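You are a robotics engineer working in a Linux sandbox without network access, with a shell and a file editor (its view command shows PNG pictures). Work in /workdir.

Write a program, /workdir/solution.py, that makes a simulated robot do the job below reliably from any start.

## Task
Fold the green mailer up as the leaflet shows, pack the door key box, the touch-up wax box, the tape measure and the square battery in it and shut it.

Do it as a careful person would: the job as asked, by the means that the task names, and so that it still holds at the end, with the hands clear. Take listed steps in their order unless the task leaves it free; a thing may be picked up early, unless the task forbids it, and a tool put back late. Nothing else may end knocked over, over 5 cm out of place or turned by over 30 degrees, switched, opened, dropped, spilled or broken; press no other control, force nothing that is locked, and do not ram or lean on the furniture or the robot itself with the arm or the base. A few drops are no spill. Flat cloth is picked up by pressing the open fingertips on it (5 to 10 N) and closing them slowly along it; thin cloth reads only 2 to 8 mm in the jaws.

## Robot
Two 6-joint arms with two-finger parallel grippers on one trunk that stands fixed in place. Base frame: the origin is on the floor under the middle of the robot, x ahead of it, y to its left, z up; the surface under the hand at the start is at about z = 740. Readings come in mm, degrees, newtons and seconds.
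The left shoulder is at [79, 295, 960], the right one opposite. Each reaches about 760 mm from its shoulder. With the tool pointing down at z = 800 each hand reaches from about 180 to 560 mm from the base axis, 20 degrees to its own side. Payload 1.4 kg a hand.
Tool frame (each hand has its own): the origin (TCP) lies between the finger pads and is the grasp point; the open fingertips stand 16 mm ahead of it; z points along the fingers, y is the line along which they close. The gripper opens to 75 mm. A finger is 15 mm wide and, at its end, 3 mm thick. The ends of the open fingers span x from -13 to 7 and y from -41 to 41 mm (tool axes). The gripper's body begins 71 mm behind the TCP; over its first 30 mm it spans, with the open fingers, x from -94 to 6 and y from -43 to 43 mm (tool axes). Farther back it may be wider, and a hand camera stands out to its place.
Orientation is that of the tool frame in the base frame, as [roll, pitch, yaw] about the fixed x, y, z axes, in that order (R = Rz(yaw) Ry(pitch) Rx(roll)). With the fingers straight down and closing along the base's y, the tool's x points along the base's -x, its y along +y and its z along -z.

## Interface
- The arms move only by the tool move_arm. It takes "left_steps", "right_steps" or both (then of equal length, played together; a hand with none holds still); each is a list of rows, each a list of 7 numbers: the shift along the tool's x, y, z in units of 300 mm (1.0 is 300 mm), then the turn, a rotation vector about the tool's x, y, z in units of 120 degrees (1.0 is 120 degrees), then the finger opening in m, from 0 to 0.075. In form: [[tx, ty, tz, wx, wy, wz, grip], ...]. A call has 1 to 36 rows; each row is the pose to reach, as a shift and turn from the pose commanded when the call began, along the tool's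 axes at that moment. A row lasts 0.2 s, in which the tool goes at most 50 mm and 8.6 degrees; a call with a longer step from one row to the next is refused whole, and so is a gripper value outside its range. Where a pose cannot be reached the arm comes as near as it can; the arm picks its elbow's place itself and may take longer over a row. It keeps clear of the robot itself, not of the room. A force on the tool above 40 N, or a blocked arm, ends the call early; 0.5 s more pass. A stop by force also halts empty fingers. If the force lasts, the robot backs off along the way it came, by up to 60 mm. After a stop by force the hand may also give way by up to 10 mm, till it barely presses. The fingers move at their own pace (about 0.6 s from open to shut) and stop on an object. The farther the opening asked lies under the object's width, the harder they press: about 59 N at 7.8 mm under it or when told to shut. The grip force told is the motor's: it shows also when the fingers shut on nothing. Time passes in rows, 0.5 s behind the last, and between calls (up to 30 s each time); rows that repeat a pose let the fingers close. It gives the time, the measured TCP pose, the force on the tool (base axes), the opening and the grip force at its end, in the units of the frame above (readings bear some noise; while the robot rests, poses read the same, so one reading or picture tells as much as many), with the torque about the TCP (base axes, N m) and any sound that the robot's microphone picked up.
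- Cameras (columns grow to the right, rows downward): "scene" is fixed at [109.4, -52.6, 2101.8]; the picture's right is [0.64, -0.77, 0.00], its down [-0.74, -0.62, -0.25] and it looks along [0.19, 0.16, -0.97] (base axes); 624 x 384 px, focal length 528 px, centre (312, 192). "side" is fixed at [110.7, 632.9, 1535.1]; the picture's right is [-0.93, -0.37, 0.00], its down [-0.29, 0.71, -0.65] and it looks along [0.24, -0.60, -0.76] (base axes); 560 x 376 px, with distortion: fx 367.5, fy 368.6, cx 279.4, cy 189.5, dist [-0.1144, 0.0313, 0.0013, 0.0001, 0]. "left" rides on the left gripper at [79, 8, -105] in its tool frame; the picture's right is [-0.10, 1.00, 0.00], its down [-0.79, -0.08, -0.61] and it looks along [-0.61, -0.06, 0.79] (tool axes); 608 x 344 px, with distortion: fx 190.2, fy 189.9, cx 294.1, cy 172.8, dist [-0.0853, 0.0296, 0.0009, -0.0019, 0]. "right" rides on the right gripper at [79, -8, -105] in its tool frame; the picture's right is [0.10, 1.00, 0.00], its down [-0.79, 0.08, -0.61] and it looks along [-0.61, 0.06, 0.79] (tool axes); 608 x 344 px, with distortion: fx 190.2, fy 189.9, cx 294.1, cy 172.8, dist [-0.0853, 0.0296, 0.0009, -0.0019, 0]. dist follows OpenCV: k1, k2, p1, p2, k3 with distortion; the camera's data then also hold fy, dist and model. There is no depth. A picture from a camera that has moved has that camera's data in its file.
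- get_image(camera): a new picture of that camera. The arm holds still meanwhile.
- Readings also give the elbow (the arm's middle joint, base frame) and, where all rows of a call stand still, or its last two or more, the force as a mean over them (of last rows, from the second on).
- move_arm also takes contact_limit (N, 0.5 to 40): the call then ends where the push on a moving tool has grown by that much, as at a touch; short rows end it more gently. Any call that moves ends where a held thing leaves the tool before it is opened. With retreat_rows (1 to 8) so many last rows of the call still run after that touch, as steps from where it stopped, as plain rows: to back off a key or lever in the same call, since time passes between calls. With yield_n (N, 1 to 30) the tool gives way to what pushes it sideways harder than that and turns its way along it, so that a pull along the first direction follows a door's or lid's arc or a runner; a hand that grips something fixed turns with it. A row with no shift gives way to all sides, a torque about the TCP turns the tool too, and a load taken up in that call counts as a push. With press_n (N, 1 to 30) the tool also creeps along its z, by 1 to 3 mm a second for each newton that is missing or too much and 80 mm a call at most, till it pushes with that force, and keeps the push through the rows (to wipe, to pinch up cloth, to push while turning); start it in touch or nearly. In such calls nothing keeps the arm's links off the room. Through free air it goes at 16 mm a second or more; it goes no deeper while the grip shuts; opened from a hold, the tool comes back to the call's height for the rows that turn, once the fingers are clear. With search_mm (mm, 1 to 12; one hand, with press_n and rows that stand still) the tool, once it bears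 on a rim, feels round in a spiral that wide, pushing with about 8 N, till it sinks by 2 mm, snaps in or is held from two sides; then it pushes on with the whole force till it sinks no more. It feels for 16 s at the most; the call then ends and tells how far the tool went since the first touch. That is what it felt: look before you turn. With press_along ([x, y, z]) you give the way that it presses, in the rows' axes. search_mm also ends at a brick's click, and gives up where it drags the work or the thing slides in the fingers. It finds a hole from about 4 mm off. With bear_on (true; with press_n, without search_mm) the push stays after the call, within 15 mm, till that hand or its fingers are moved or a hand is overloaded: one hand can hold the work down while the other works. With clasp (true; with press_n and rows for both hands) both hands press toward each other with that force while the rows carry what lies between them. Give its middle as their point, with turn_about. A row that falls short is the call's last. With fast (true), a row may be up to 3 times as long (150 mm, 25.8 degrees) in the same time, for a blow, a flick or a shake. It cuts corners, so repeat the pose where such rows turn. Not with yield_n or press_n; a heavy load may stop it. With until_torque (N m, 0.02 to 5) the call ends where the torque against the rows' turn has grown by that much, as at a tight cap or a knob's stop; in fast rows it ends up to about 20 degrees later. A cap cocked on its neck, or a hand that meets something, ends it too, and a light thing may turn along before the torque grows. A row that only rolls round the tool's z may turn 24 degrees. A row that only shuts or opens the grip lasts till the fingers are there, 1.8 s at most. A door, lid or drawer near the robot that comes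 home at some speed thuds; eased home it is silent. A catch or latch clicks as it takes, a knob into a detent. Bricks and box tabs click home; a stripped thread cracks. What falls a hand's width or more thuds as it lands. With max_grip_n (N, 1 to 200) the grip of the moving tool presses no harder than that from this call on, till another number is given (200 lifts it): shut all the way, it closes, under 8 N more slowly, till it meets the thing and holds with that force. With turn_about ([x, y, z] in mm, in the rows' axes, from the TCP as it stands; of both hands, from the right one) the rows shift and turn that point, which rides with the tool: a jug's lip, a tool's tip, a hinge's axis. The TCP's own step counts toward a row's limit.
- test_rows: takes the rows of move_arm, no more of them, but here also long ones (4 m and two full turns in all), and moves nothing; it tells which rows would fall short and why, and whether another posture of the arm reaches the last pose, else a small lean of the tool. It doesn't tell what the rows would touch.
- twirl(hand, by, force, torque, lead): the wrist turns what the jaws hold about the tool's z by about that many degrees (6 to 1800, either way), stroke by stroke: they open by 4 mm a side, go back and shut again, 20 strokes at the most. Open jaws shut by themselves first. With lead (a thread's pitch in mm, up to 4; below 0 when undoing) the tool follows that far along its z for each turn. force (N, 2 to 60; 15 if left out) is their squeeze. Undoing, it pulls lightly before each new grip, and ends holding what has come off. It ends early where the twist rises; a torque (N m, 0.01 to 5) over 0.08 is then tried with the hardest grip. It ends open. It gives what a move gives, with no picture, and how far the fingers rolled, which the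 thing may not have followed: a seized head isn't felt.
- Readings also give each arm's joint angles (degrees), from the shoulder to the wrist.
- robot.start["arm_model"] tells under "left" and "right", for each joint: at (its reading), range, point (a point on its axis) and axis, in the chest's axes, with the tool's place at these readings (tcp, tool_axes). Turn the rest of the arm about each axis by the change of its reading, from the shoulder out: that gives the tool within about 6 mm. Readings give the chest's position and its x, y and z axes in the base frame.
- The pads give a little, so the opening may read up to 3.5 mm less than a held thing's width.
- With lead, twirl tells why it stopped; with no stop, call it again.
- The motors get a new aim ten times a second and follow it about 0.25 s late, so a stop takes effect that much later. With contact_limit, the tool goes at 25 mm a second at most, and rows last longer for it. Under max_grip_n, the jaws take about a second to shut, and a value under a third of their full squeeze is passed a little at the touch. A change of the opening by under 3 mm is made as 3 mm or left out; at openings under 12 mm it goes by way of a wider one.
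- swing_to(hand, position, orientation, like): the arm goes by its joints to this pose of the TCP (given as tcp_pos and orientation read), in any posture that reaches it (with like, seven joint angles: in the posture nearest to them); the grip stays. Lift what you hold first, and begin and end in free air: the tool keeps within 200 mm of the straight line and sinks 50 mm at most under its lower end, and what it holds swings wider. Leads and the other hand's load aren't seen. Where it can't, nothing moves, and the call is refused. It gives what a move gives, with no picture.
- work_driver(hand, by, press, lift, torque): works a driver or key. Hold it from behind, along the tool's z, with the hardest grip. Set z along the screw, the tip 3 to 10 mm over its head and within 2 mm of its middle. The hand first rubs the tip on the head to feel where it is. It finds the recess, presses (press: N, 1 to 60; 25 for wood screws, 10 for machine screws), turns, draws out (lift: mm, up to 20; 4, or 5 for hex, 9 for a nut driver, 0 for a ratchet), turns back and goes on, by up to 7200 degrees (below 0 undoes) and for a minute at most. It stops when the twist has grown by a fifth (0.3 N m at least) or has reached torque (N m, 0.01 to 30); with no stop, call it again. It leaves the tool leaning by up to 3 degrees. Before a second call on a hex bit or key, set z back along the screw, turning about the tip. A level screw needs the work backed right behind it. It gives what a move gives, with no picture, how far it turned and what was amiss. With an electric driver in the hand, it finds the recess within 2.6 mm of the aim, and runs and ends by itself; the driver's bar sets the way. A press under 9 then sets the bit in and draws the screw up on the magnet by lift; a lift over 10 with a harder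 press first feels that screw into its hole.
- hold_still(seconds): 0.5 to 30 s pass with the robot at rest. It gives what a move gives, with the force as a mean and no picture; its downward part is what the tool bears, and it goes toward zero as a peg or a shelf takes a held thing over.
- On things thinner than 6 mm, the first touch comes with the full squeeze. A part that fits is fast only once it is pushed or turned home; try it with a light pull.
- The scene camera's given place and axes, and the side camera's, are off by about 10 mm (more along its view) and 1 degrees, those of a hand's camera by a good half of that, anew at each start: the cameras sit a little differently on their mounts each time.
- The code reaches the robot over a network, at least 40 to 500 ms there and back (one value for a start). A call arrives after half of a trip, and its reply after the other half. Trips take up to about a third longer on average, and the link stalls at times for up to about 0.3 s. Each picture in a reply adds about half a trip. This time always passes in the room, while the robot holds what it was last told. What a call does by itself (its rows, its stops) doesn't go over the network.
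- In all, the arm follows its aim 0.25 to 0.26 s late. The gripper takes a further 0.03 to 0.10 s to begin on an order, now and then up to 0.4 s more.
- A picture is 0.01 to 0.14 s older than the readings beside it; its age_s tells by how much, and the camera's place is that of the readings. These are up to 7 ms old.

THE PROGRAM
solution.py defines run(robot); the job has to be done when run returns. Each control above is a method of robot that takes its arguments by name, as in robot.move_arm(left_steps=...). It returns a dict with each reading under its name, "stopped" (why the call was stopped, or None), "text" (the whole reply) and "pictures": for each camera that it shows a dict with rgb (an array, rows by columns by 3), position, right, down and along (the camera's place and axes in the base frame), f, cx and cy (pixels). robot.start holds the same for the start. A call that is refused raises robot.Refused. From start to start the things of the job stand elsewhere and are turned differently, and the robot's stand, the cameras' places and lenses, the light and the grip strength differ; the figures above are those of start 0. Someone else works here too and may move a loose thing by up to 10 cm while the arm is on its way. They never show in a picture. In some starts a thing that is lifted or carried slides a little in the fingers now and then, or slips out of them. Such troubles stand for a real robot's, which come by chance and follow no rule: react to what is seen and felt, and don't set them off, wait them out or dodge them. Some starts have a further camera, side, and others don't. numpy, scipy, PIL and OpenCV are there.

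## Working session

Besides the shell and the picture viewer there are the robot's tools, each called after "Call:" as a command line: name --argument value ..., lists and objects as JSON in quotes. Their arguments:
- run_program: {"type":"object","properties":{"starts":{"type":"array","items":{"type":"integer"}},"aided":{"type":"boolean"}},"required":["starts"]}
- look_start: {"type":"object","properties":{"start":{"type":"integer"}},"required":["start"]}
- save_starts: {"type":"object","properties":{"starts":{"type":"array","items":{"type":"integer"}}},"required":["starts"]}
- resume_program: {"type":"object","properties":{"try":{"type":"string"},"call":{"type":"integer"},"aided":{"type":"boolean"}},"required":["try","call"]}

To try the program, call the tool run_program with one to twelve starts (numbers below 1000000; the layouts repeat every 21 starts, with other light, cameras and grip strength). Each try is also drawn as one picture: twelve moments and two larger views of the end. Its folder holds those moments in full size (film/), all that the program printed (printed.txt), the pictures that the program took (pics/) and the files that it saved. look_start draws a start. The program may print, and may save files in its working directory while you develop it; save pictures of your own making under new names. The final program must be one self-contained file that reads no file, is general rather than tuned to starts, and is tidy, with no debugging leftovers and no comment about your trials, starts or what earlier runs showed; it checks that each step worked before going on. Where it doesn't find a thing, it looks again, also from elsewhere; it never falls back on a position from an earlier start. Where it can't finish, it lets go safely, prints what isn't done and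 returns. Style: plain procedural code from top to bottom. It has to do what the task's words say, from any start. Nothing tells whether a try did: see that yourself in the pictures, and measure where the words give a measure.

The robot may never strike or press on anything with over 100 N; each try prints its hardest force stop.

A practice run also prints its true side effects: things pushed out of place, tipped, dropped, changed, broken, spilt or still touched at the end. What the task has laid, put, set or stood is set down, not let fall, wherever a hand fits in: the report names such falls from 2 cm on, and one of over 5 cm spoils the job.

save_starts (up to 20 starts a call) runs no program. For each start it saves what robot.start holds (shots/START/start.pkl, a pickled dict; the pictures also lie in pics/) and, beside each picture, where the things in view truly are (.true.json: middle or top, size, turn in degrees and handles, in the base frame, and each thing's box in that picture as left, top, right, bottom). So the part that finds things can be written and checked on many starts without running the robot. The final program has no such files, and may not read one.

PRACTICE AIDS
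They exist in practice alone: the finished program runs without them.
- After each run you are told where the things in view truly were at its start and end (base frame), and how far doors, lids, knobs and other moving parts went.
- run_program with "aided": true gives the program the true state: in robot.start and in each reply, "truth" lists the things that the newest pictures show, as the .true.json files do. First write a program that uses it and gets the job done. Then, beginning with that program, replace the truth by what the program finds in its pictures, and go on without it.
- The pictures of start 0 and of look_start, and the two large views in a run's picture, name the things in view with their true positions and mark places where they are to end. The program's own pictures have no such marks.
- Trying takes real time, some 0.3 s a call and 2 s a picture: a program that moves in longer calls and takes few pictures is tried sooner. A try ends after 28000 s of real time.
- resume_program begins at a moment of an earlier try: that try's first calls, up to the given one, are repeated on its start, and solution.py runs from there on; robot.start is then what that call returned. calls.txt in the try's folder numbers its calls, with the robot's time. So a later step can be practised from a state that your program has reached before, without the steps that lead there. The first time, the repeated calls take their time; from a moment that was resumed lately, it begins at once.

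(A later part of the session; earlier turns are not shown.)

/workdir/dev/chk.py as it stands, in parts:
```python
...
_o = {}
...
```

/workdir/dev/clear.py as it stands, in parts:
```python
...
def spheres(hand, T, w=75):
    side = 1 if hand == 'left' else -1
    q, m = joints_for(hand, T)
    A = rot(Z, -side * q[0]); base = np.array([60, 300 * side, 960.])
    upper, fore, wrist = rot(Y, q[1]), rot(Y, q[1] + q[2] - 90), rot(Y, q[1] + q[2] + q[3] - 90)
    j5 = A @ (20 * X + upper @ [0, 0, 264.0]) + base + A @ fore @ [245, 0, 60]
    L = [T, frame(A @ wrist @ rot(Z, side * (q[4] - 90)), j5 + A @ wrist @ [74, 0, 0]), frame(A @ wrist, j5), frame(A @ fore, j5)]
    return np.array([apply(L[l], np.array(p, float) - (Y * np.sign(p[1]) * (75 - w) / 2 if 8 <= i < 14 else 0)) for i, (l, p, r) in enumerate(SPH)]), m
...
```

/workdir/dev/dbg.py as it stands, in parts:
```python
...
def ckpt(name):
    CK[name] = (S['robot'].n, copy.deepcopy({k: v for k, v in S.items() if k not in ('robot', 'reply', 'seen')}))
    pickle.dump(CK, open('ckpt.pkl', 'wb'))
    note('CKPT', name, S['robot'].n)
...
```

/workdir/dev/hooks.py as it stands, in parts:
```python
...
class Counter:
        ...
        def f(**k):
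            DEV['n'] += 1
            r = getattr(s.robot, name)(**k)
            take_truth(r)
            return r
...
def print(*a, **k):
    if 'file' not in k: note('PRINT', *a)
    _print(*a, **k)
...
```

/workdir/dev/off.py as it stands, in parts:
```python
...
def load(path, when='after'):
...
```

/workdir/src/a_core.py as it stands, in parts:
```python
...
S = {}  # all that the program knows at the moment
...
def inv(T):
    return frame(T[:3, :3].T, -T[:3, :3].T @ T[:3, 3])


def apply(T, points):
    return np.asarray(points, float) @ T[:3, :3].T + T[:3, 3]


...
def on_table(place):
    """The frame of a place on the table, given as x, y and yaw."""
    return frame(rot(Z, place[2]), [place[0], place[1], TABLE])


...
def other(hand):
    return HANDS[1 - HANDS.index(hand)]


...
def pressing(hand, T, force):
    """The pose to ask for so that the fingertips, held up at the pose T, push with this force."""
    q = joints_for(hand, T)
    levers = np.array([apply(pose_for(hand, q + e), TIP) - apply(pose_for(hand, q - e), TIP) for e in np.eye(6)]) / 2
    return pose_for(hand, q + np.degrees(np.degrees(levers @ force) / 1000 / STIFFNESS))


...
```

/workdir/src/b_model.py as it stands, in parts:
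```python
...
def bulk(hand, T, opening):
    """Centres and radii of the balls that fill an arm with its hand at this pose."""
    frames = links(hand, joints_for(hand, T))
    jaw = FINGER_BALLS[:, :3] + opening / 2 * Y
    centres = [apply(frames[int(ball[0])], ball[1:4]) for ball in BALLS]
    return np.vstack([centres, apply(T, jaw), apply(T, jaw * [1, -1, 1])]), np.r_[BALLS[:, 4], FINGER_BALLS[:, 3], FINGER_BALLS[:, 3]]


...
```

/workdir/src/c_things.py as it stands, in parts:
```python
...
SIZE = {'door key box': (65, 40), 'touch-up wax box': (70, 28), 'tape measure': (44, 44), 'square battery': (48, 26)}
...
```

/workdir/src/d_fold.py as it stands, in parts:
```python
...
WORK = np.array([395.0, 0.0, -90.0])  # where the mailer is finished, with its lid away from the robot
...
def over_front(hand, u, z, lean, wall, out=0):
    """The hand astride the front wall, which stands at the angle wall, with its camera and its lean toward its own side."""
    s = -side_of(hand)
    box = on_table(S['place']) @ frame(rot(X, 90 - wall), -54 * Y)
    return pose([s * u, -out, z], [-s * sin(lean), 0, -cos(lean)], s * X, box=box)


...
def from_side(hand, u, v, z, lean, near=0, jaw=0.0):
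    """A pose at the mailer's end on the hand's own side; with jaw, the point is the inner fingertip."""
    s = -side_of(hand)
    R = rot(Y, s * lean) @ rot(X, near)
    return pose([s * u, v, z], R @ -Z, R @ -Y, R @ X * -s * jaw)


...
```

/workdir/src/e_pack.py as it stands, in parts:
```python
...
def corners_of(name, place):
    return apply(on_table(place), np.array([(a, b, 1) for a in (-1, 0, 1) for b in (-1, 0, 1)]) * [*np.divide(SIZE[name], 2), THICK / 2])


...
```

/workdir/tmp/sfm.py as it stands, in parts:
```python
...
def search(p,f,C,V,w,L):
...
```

```bash
cd /workdir; cat > tmp/c2.py <<'E'
SRC='a_core b_model d_fold'
exec(open('/workdir/dev/chk.py').read())
S['place']=WORK.copy()
def gap(h,T,w,H,W=3):
    (c,ra),(d,rb)=bulk(h,T,w),bulk(other(h),H,W)
    D=np.linalg.norm(c[:,None]-d,axis=2)-ra[:,None]-rb; i,j=np.unravel_index(D.argmin(),D.shape)
    return '%4.0f(%d,%d)'%(D.min(),i,j)
h='left'
for u,lean,wall in ((44,36,88),(44,42,88),(43,45,88),(42,48,88),(43,45,85)):
    H=over_front(other(h),u,38,lean,wall); Hp=pressing(other(h),H,-12*Z)
    for sl in (-20,-17):
      print(u,lean,wall,sl,end=': ')
      for v,near in ((-5,18),(-5,21),(-5,25),(-5,30),(-5,35),(5,25),(5,30),(-12,25)):
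        T=from_side(h,85,v,36,sl,near); Tp=pressing(h,T,-8*Z)
        print(gap(h,T,14,H),end=' ')
      print()
print(_o['hand_parts'].__code__.co_filename); import re
print(re.search(r'def spheres.*?\n\n',open('/workdir/dev/clear.py').read()+'\n\n',re.S).group(0)[:1500])
E
python3 tmp/c2.py
```

```text
44 36 88 -20:   -3(19,19)  -11(19,19)  -20(19,19)  -25(19,19)  -22(19,19)  -14(19,19)  -23(19,19)  -23(19,19) 
44 36 88 -17:    1(19,19)   -7(19,19)  -15(19,19)  -19(19,19)  -16(19,19)   -9(19,19)  -17(19,19)  -17(19,19) 
44 42 88 -20:    9(19,19)    2(19,19)   -4(19,19)   -8(19,19)   -5(19,19)    0(19,19)   -6(19,19)   -7(19,19) 
44 42 88 -17:   15(19,19)    9(19,19)    3(19,19)    0(19,19)    3(19,19)    8(19,19)    2(19,19)    1(19,19) 
43 45 88 -20:   15(19,19)    9(19,19)    3(19,19)    0(19,19)    3(19,19)    7(19,19)    2(19,19)    1(19,19) 
43 45 88 -17:   22(19,19)   17(19,19)   11(19,19)    9(19,19)   12(19,19)   15(19,19)   11(19,19)    9(19,19) 
42 48 88 -20:   22(19,19)   16(19,19)   11(19,19)    8(19,19)    9(19,28)   15(19,19)   10(19,19)    9(19,19) 
42 48 88 -17:   30(19,19)   24(19,19)   20(19,19)   18(19,19)   19(19,28)   23(19,19)   19(19,19)   18(19,19) 
43 45 85 -20:   23(19,19)   16(19,19)    8(19,19)    2(19,19)    2(19,19)   13(19,19)    6(19,19)    5(19,19) 
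43 45 85 -17:   29(19,19)   23(19,19)   16(19,19)   10(19,19)   10(19,19)   21(19,19)   14(19,19)   12(19,19) 
<string>
def spheres(hand, T, w=75):
    side = 1 if hand == 'left' else -1
    q, m = joints_for(hand, T)
    A = rot(Z, -side * q[0]); base = np.array([60, 300 * side, 960.])
    upper, fore, wrist = rot(Y, q[1]), rot(Y, q[1] + q[2] - 90), rot(Y, q[1] + q[2] + q[3] - 90)
    j5 = A @ (20 * X + upper @ [0, 0, 264.0]) + base + A @ fore @ [245, 0, 60]
    L = [T, frame(A @ wrist @ rot(Z, side * (q[4] - 90)), j5 + A @ wrist @ [74, 0, 0]), frame(A @ wrist, j5), frame(A @ fore, j5)]
    return np.array([apply(L[l], np.array(p, float) - (Y * np.sign(p[1]) * (75 - w) / 2 if 8 <= i < 14 else 0)) for i, (l, p, r) in enumerate(SPH)]), m
def body_gap(P):
    return (np.hypot(np.maximum(P[:, 0] - 171, 0), np.maximum(np.maximum(P[:, 2] - 864, 779 - P[:, 2]), 0)) - SPH_R).min()
def pair_gap(P, Q):
    return (np.linalg.norm(P[:, None] - Q[None], axis=2) - SPH_R[:, None] - SPH_R).min()
def gaps(L, R, wl=75, wr=75):
    (P, a), (Q, b) = spheres('left', L, wl), spheres('right', R, wr)
    return 'margin %.0f %.0f body %.0f %.0f pair %.0f' % (a, b, body_gap(P), body_gap(Q), pair_gap(P, Q))
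```

```bash
cd /workdir; cat > dev/placed.py <<'E'
exec(open('/workdir/dev/off.py').read())
R={n:[] for n in SIZE}
for run in sorted(sum((glob.glob('/workdir/runs/%s*'%p) for p in sys.argv[1:]),[])):
    try: ck=pickle.load(open(run+'/ckpt.pkl','rb'))
    except Exception: continue
    if 'folding the tuck flap' not in ck: continue
    tr=ck['folding the tuck flap'][4]; B=on_table(tr['green mailer'][:3]); s=''
    for n in SIZE:
        P=apply(inv(B),corners_of(n,tr[n][:3])); c=P.mean(0); a=(tr[n][2]-tr['green mailer'][2]+45)%90-45
        R[n].append([P[:,0].min(),P[:,0].max(),P[:,1].min(),P[:,1].max(),a]); s+=' | %.0f..%.0f v%.0f a%.0f'%(P[:,0].min(),P[:,0].max(),c[1],a)
    t=ck.get('shutting the lid',ck['folding the tuck flap'])[4]
    print(run[14:],s,'| W %.0f %.0f'%(t.get('left wing',0),t.get('right wing',0)))
for n in R: print(n,np.mean(R[n],0),np.std(R[n],0))
E
python3 dev/placed.py 050 053 054
```

```text
050_start0  | -68..-28 v6 a0 | -20..10 v6 a-1 | 25..72 v19 a-4 | 21..70 v-22 a1 | W 92 93
050_start10  | -74..-32 v4 a-2 | -24..5 v17 a-1 | 25..70 v22 a2 | 22..70 v-24 a0 | W 92 94
050_start13  | -76..-32 v0 a-3 | -24..6 v-2 a-1 | 23..68 v20 a2 | 22..71 v-19 a1 | W 88 92
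050_start16  | -71..-29 v4 a-2 | -19..11 v6 a-1 | 27..71 v23 a0 | 19..68 v-23 a-2 | W 93 93
050_start2  | -74..-30 v5 a-3 | -23..7 v5 a-1 | 23..68 v17 a-1 | 23..71 v-23 a0 | W 93 97
050_start20  | -70..-28 v7 a-1 | -18..10 v11 a0 | 24..68 v22 a-1 | 21..69 v-17 a0 | W 96 94
050_start3  | -72..-26 v7 a-5 | -20..8 v5 a0 | 28..72 v20 a-1 | 22..70 v-22 a2 | W 93 90
050_start6  | -73..-31 v4 a-1 | -23..7 v4 a-1 | 22..68 v23 a-2 | 21..69 v-20 a-2 | W 90 96
050_start9  | -70..-29 v7 a-1 | -18..11 v15 a-1 | 24..69 v20 a-1 | 21..70 v-23 a-1 | W 93 94
053_start14  | -71..-31 v1 a0 | -22..8 v1 a-1 | 21..68 v21 a4 | 20..68 v-20 a0 | W 88 92
053_start18  | -70..-28 v8 a-2 | -19..10 v8 a-1 | 23..68 v25 a1 | 21..70 v-18 a2 | W 94 89
053_start19  | -67..-25 v7 a-2 | -16..12 v5 a0 | 24..68 v22 a1 | 22..70 v-22 a0 | W 9 87
053_start7  | -68..-28 v5 a0 | -19..10 v6 a-1 | 25..70 v20 a1 | 23..71 v-21 a1 | W 95 91
054_start17  | -72..-32 v2 a0 | -21..7 v9 a0 | 25..69 v23 a0 | 22..70 v-18 a1 | W 89 96
054_start19  | -66..-24 v4 a-1 | -18..12 v5 a-2 | 26..70 v20 a-1 | 22..70 v-21 a0 | W 97 92
054_start29  | -69..-28 v4 a-1 | -19..9 v4 a0 | 27..72 v19 a1 | 22..70 v-23 a1 | W 95 88
054_start32  | -70..-27 v8 a-3 | -19..10 v5 a-1 | 24..69 v23 a-1 | 22..71 v-18 a-1 | W 94 97
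054_start41  | -72..-30 v3 a-1 | -21..9 v4 a-1 | 24..68 v23 a1 | 20..68 v-20 a0 | W 96 89
054_start44  | -72..-30 v4 a-1 | -21..7 v5 a0 | 25..69 v19 a0 | 21..69 v-19 a0 | W 90 90
door key box [-70.7 -29.  -28.3  37.7  -1.5] [2.4 2.3 2.1 2.3 1.3]
touch-up wax box [-20.1   8.8 -28.9  41.4  -0.7] [2.  2.  4.3 4.3 0.5]
tape measure [24.4 69.4 -1.3 43.7  0.1] [1.7 1.5 2.1 1.9 1.7]
square battery [ 21.4  69.8 -34.   -7.3   0.2] [0.9 0.9 2.1 2.1 1.1]
```

```bash
cd /workdir; wc -l src/*; cat src/a_core.py src/b_model.py
```

```text
  305 src/a_core.py
   87 src/b_model.py
  361 src/c_see.py
  105 src/c_things.py
  400 src/d_fold.py
  172 src/e_pack.py
  197 src/f_run.py
 1627 total
"""Fold the green mailer up, pack the four things in it and shut it.

Lengths are in mm, angles in degrees, poses are 4 x 4 matrices. The box frame has its origin under the middle of the
mailer's base, u toward the right side wall and v toward the lid. A step that goes wrong raises RuntimeError.
"""
import re
from contextlib import suppress
from itertools import product

import cv2
import numpy as np
from scipy.spatial.transform import Rotation

HANDS = ('left', 'right')
X, Y, Z = np.eye(3)
TABLE = 740.0
WALL = -450.0  # the room's wall may stand this near on the right
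S = {}  # all that the program knows at the moment


def expect(condition, trouble):
    if not condition:
        raise RuntimeError(trouble)


# ---------------------------------------------------------------- geometry

def sin(degrees):
    return np.sin(np.radians(degrees))


def cos(degrees):
    return np.cos(np.radians(degrees))


def wrapped(degrees):
    return (degrees + 180) % 360 - 180


def unit(vector):
    return np.asarray(vector, float) / (np.linalg.norm(vector) + 1e-12)


def rot(axis, degrees=1.0):
    return cv2.Rodrigues(np.radians(degrees * np.asarray(axis, float)))[0]


def turn_of(T):
    return Rotation.from_matrix(T[:3, :3]).as_rotvec(degrees=True)


def aim(z, x):
    """The orientation with this z axis whose x axis comes nearest to x."""
    z = unit(z)
    x = unit(x - z * np.dot(x, z))
    return np.column_stack([x, np.cross(z, x), z])


def frame(R, p):
    T = np.eye(4)
    T[:3, :3], T[:3, 3] = R, p
    return T


def inv(T):
    return frame(T[:3, :3].T, -T[:3, :3].T @ T[:3, 3])


def apply(T, points):
    return np.asarray(points, float) @ T[:3, :3].T + T[:3, 3]


def shifted(T, by):
    return frame(T[:3, :3], T[:3, 3] + by)


def nudged(T, by):
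    return frame(rot(by[3:]) @ T[:3, :3], T[:3, 3] + by[:3])


def blend(A, B, share):
    return frame(A[:3, :3] @ rot(turn_of(inv(A) @ B), share), A[:3, 3] + share * (B[:3, 3] - A[:3, 3]))


def on_table(place):
    """The frame of a place on the table, given as x, y and yaw."""
    return frame(rot(Z, place[2]), [place[0], place[1], TABLE])


def between(table, value):
    return [np.interp(value, table[:, 0], column) for column in table.T]


def solve(residuals, x, centre, sigma, scale, rounds):
    """Robust Gauss-Newton fit with a Gaussian prior. Gives the estimate and its covariance."""
    prior = 1 / np.asarray(sigma, float) ** 2
    for _ in range(rounds):
        r = residuals(x)
        J = np.array([(residuals(x + 0.01 * e) - r) / 0.01 for e in np.eye(len(x))]).T
        weight = 1 / (scale ** 2 + r ** 2)
        cover = np.linalg.inv(J.T @ (J * weight[:, None]) + np.diag(prior))
        x = x - cover @ (J.T @ (weight * r) + prior * (x - centre))
    return x, cover


# ---------------------------------------------------------------- the arms

LOWEST = np.array([-148, -88, 2, -88, 2, -118])
HIGHEST = np.array([173, 118, 175, 88, 178, 118])
STIFFNESS = np.array([80, 80, 80, 10, 10, 10])  # N m per radian
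MOST_LAG = np.array([1, 2, 2, 1.6, 1.7, 1.6])  # how far friction may keep a free joint from its command
TIP = np.array([2, 0, 13.5])  # between the fingertips, in the tool frame

# The readings' errors: six joint offsets, the shoulder's place, two sags under gravity, the tool's place and turn.
ERROR_SIGMA = np.array([1.0, 2, 2.5, 3, 2, 1.5, 4, 4, 4, 1.0, 1.5, 0.7, 0.5, 0.7, 0.3, 0.3, 0.3])


def other(hand):
    return HANDS[1 - HANDS.index(hand)]


def side_of(hand):
    return 1 if hand == 'left' else -1


def links(hand, q):
    """The frames of the upper arm, the forearm, the wrist and the tool at these joint angles."""
    s = side_of(hand)
    upper = frame(rot(Z, -s * q[0]), [60, 300 * s, 960]) @ frame(rot(Y, q[1]), 20 * X)
    fore = upper @ frame(rot(Y, q[2] - 90), 264 * Z)
    wrist = fore @ frame(rot(Y, q[3]), [245, 0, 60])
    flange = wrist @ frame(rot(Z, s * (q[4] - 90)) @ rot(X, -s * q[5]), 74 * X)
    return upper, fore, wrist, flange @ frame(rot(Y, 90), [166.3, 0, -44])


def pose_for(hand, q):
    return links(hand, q)[-1]


def joints_for(hand, T):
    s = side_of(hand)
    wrist = apply(T, [-44, 0, -166.3]) - [60, 300 * s, 960]
    bearing = np.arctan2(wrist[1], wrist[0])
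    L = rot(Z, -np.degrees(bearing)) @ T[:3, :3]
    pitch = np.arctan2(-L[2, 2], L[0, 2])
    out, up = np.hypot(*wrist[:2]) - 20 - 74 * np.cos(pitch), wrist[2] + 74 * np.sin(pitch)
    bend = np.arccos(np.clip((out ** 2 + up ** 2 - 264 ** 2 - 252.2 ** 2) / (2 * 264 * 252.2), -1, 1))
    upper = np.arctan2(out, up) - np.arctan2(252.2 * np.sin(bend), 264 + 252.2 * np.cos(bend))
    swing, roll = np.arcsin(np.clip(L[1, 2], -1, 1)), np.arctan2(L[1, 0], L[1, 1])
    return np.degrees([-s * bearing, upper, bend, pitch - upper - bend, s * swing, -s * roll]) + [0, 0, 13.76, 76.24, 90, 0]


def leeway(hand, T):
    """Degrees left at this pose till a joint's end or the stretched elbow."""
    q = joints_for(hand, T)
    return min(np.min(q - LOWEST), np.min(HIGHEST - q), q[2] - 30)


def gravity_share(q):
    upper, fore = sin(q[1]), sin(q[1] + q[2] - 13.76)
    return np.array([0, upper + 0.57 * fore - 1.3, fore - 0.85, 0, 0, 0])


def joint_error(q, error):
    return error[:6] + gravity_share(q) * np.r_[0, error[9:11], 0, 0, 0]


def true_pose(hand, q, error):
    return shifted(pose_for(hand, q + joint_error(q, error)), error[6:9]) @ nudged(np.eye(4), error[11:])


def joints_to_read(hand, T):
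    """What the joints read when the hand truly stands at this pose."""
    error = S['error'][hand]
    q = joints_for(hand, shifted(T @ inv(nudged(np.eye(4), error[11:])), -error[6:9]))
    return q - joint_error(q - error[:6], error)


def reading(hand):
    R = Rotation.from_euler('xyz', S['reply'][hand + '_orientation'], degrees=True).as_matrix()
    return frame(R, S['reply'][hand + '_tcp_pos'])


def where(hand):
    return true_pose(hand, joints_for(hand, reading(hand)), S['error'][hand])


def width(hand):
    return S['reply'][hand + '_gripper_width']


def pressing(hand, T, force):
    """The pose to ask for so that the fingertips, held up at the pose T, push with this force."""
    q = joints_for(hand, T)
    levers = np.array([apply(pose_for(hand, q + e), TIP) - apply(pose_for(hand, q - e), TIP) for e in np.eye(6)]) / 2
    return pose_for(hand, q + np.degrees(np.degrees(levers @ force) / 1000 / STIFFNESS))


# ---------------------------------------------------------------- moving

def in_rows(last, paths, grips, step, turn):
    """Cut the hands' paths into short rows of pose and opening. A grip is one opening, or one for each pose."""
    rows = {hand: [] for hand in paths}
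    for k in range(max(map(len, paths.values()))):
        goal = {hand: path[min(k, len(path) - 1)] for hand, path in paths.items()}
        moves = [inv(last[hand]) @ goal[hand] for hand in paths]
        count = int(max(max(np.linalg.norm(M[:3, 3]) / step, np.linalg.norm(turn_of(M)) / turn) for M in moves) + 1)
        for hand in paths:
            grip = np.ravel(grips.get(hand, S['grip'][hand]))
            opening = float(grip[min(k, len(grip) - 1)])
            rows[hand] += [(blend(last[hand], goal[hand], (i + 1) / count), opening) for i in range(count)]
        last = goal
    return rows


def play(paths, grips, **options):
    """Send these commanded poses to the robot. If card slips from a pinch and ends the call, go on with the rest."""
    rows = in_rows(S['command'], paths, grips, 48.0, 8.4)
    steps, idle = {}, dict(S['command'])
    for hand in paths:
        moves = [(inv(S['command'][hand]) @ T, opening) for T, opening in rows[hand][:36]]
        steps[hand + '_steps'] = [np.r_[M[:3, 3] / 300, turn_of(M) / 120, opening / 1000].tolist() for M, opening in moves]
        S['command'][hand], S['grip'][hand] = rows[hand][len(moves) - 1]
    reply = S['reply'] = S['robot'].move_arm(**steps, **options)
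    S['clicks'] += reply['text'].count('click')
    count, done = len(rows[hand]), 36
    if 'short by' in reply['text']:
        S['astray'] |= set(paths)
    if reply['stopped']:
        S['command'], S['astray'] = {hand: reading(hand) for hand in HANDS}, set(HANDS)
        slip = re.search(r'row (\d+).*left the tool', reply['stopped'])
        if S['carrying'] or not slip:
            S['goal'] = {hand: where(hand) for hand in HANDS}
            raise RuntimeError(reply['stopped'])
        done = min(int(slip.group(1)), count - 1)
        rows = {hand: rows.get(hand, [(idle[hand], S['grip'][hand])] * count) for hand in HANDS}
    if done < count:
        play({h: [T for T, _ in rows[h][done:]] for h in rows}, {h: [opening for _, opening in rows[h][done:]] for h in rows})


def drive(paths, grips=None, step=25.0, turn=5.0, rest=0, **options):
    """Take the true hands through lists of poses, making up for the joints' errors and friction."""
    commands, openings = {}, {}
    for hand, rows in in_rows(S['goal'], paths, grips or {}, step, turn).items():
        joints = joints_for(hand, reading(hand))
        lead = joints_for(hand, S['command'][hand]) - joints
        commands[hand], openings[hand] = [], []
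        for T, opening in rows + rows[-1:] * rest:
            q = joints_to_read(hand, T)
            friction = np.array([0.3, np.clip(1.15 + 0.9 * gravity_share(q)[1], 0.8, 1.4), 0.65, 0.68, 0.7, 0.76])
            moving = np.abs(q - joints) > 0.08
            lead = np.where(moving, friction * np.sign(q - joints), np.clip(lead, -friction, friction))
            joints = np.where(moving, q, joints)
            commands[hand].append(pose_for(hand, np.clip(joints + lead, LOWEST + 1, HIGHEST - 1)))
            openings[hand].append(opening)
        S['goal'][hand] = paths[hand][-1]
    play(commands, openings, **options)


def move(hand, *poses, grip=None, **options):
    drive({hand: list(poses) or [S['goal'][hand]]}, None if grip is None else {hand: grip}, **options)


def by_joints(hand, *poses):
    """A path from the hand's present goal through these poses, straight in the joints."""
    stops = [joints_for(hand, T) for T in (S['goal'][hand], *poses)]
    return [pose_for(hand, q) for a, b in zip(stops, stops[1:]) for q in np.linspace(a, b, 2 + int(np.abs(b - a).max() / 4.5))[1:]]


def travel(hand, *poses, grip=None):
    move(hand, *by_joints(hand, *poses), grip=grip, step=42, turn=7.5)


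def find_command(hand):
    """Learn where the commanded pose is: free joints come to rest evenly on both sides of it."""
    q, rests = joints_for(hand, S['command'][hand]), []
    for sway in (3, -3):
        play({hand: [pose_for(hand, q + sway)] * 2 + [pose_for(hand, q)] * 2}, {})
        rests.append(joints_for(hand, reading(hand)))
    S['command'][hand] = pose_for(hand, np.mean(rests, 0))
    S['goal'][hand] = where(hand)
    S['astray'].discard(hand)


def upright(hand, point, lean):
    """The pose with the tips at this point of the room, the hand leaning toward its own side and its camera toward the robot."""
    R = aim([0, -side_of(hand) * sin(lean), -cos(lean)], -X)
    return frame(R, point - R @ TIP)


def lookout(hand):
    return upright(hand, [390, 225 * side_of(hand), 965], 30)


def stand_back(*hands):
    """Take the hands to their lookouts, where they are out of the way and their cameras see the mailer."""
    away = [hand for hand in hands if not np.allclose(S['goal'][hand], lookout(hand), atol=0.5)]
    if away:
        drive({hand: by_joints(hand, lookout(hand)) for hand in away}, dict.fromkeys(away, 75), 42, 7.5, rest=1)
    for hand in hands:
        lag = joints_for(hand, S['command'][hand]) - joints_for(hand, reading(hand))
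        if hand in S['astray'] or np.any(np.abs(lag) > MOST_LAG):
            find_command(hand)


# ---------------------------------------------------------------- the shapes of the mailer and of the robot

CARD = 2.9
MIDDLE = np.array([0, 55, 0])  # of the flat blank


def mirrored(points):
    return [(-u, v) for u, v in points[::-1]]


def panels():
    """Each panel of the flat blank: its parent, a point and the axis of its crease, and its corners. The base can tip backward."""
    front = [(0.1, -100.5), (5.5, -102), (9.5, -106), (11, -111.5), (85, -111.5), (85, -54)]
    tuck = [(71.5, 216.5), (71.5, 250), (70, 257), (66, 263), (60, 267), (53, 268)]
    ear = [(85, 57), (130, 57), (133, 60.5), (133, 95), (109, 108), (85, 110.5)]
    wing = [(77, 113), (85, 115), (94, 119.5), (106, 130), (117, 144), (125, 159), (125, 192), (77, 209)]
    table = {'base': ('table', 54 * Y, -X, [(88.3, -54), (88.3, 54), (-88.3, 54), (-88.3, -54)])}
    for name, parent, v, half in (('front', 'base', -54, front), ('back', 'base', 54, [(85, 54), (85, 111.7)]),
                                  ('lid', 'back', 111.7, [(77, 111.7), (77, 216.5)]), ('tuck', 'lid', 216.5, tuck)):
        table[name] = parent, v * Y, np.sign(v) * X, half + mirrored(half)
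    for name, parent, u, corners in (
            ('front ear', 'front', 85, [(u, -v) for u, v in ear[::-1]]), ('back ear', 'back', 85, ear), ('wing', 'lid', 77, wing),
            ('outer', 'base', 88.3, [(88.3, -54.3), (146.3, -54.3), (146.3, 54.3), (88.3, 54.3)]),
            ('top', 'outer', 146.3, [(146.3, -51), (153.2, -51), (153.2, 51), (146.3, 51)]),
            ('inner', 'top', 153.2, [(153.2, -50.5), (207.5, -47.5), (207.5, 47.5), (153.2, 50.5)])):
        for s, side in ((1, 'right '), (-1, 'left ')):
            table[side + name] = parent if parent in table else side + parent, s * u * X, -s * Y, corners if s > 0 else mirrored(corners)
    return table


PANELS = panels()
FOLDS = list(PANELS)


def panel_frames(folds):
    """Where each panel's flat coordinates come to lie in the box frame at these fold angles."""
    frames = {}
    for name in FOLDS:
        parent, crease, axis, _ = PANELS[name]
        R, pivot = rot(axis, folds.get(name, 0.0)), crease + CARD / 2 * Z
        frames[name] = frames.get(parent, np.eye(4)) @ frame(R, pivot - R @ pivot)
    return frames


def rims(spacing=4.5):
    """Points all round each panel: the panel's number, the point and the outward normal."""
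    samples = []
    for number, (*_, corners) in enumerate(PANELS.values()):
        corners = np.pad(np.array(corners, float), ((0, 0), (0, 1)))
        for a, b in zip(corners, np.roll(corners, -1, 0)):
            count = max(1, round(np.linalg.norm(b - a) / spacing))
            samples += [(number, a + (i + 0.5) / count * (b - a), unit(np.cross(b - a, Z))) for i in range(count)]
    return map(np.array, zip(*samples))


RIM_PANEL, RIM_POINT, RIM_NORMAL = rims()


def folded(box, folds, points, numbers=RIM_PANEL):
    """Where these points of the numbered panels are in the room."""
    frames = (box @ np.array(list(panel_frames(folds).values())))[numbers]
    return np.einsum('nij,nj->ni', frames[:, :3, :3], points) + frames[:, :3, 3]


# The outline of a finger as its camera sees it, from the inner face of the jaw.
FINGER = np.array([(-47.1, 1.9, -35.2), (-16.1, -0.2, -0.7), (-3.3, -0.4, 12.8), (5.1, -0.4, 13.4), (8.4, 1.4, 14.5),
                   (7.9, 6.9, -13.9), (8.3, 21.7, -50.3), (11.3, 21.2, -61.0)])

# Balls that fill the upper arm, the forearm, the wrist and the hand: link, centre and radius.
BALLS = np.array([(0, 0, 0, z, 48) for z in range(0, 281, 40)] + [(1, x, 0, 60, 36) for x in range(0, 246, 35)]
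                 + [(2, 37, 0, 29, 20), (2, 75, 0, 0, 30), (2, 75, 0, 40, 30), (2, 77, 0, 83, 34), (3, -44, 0, -160, 30), (3, -44, 0, -120, 28)]
                 + [(3, x, y, -84, 18) for x in (-9, -45, -80) for y in (-28, 0, 28)]
                 + [(3, 10, 0, -120, 11), (3, 32, 0, -120, 11), (3, 54, 0, -118, 11), (3, 82, 0, -116, 19)], float)
FINGER_BALLS = np.array([(1, 2, 7, 7), (-6, 3, -12, 12), (-12, 7, -35, 18), (-8, 10, -55, 15), (-40, 6, -55, 15), (-72, 6, -62, 15)], float)


def bulk(hand, T, opening):
    """Centres and radii of the balls that fill an arm with its hand at this pose."""
    frames = links(hand, joints_for(hand, T))
    jaw = FINGER_BALLS[:, :3] + opening / 2 * Y
    centres = [apply(frames[int(ball[0])], ball[1:4]) for ball in BALLS]
    return np.vstack([centres, apply(T, jaw), apply(T, jaw * [1, -1, 1])]), np.r_[BALLS[:, 4], FINGER_BALLS[:, 3], FINGER_BALLS[:, 3]]


def wall_gap(hand, T):
    centres, radii = bulk(hand, T, 75)
    return np.min(centres[:, 1] - radii) - WALL
```

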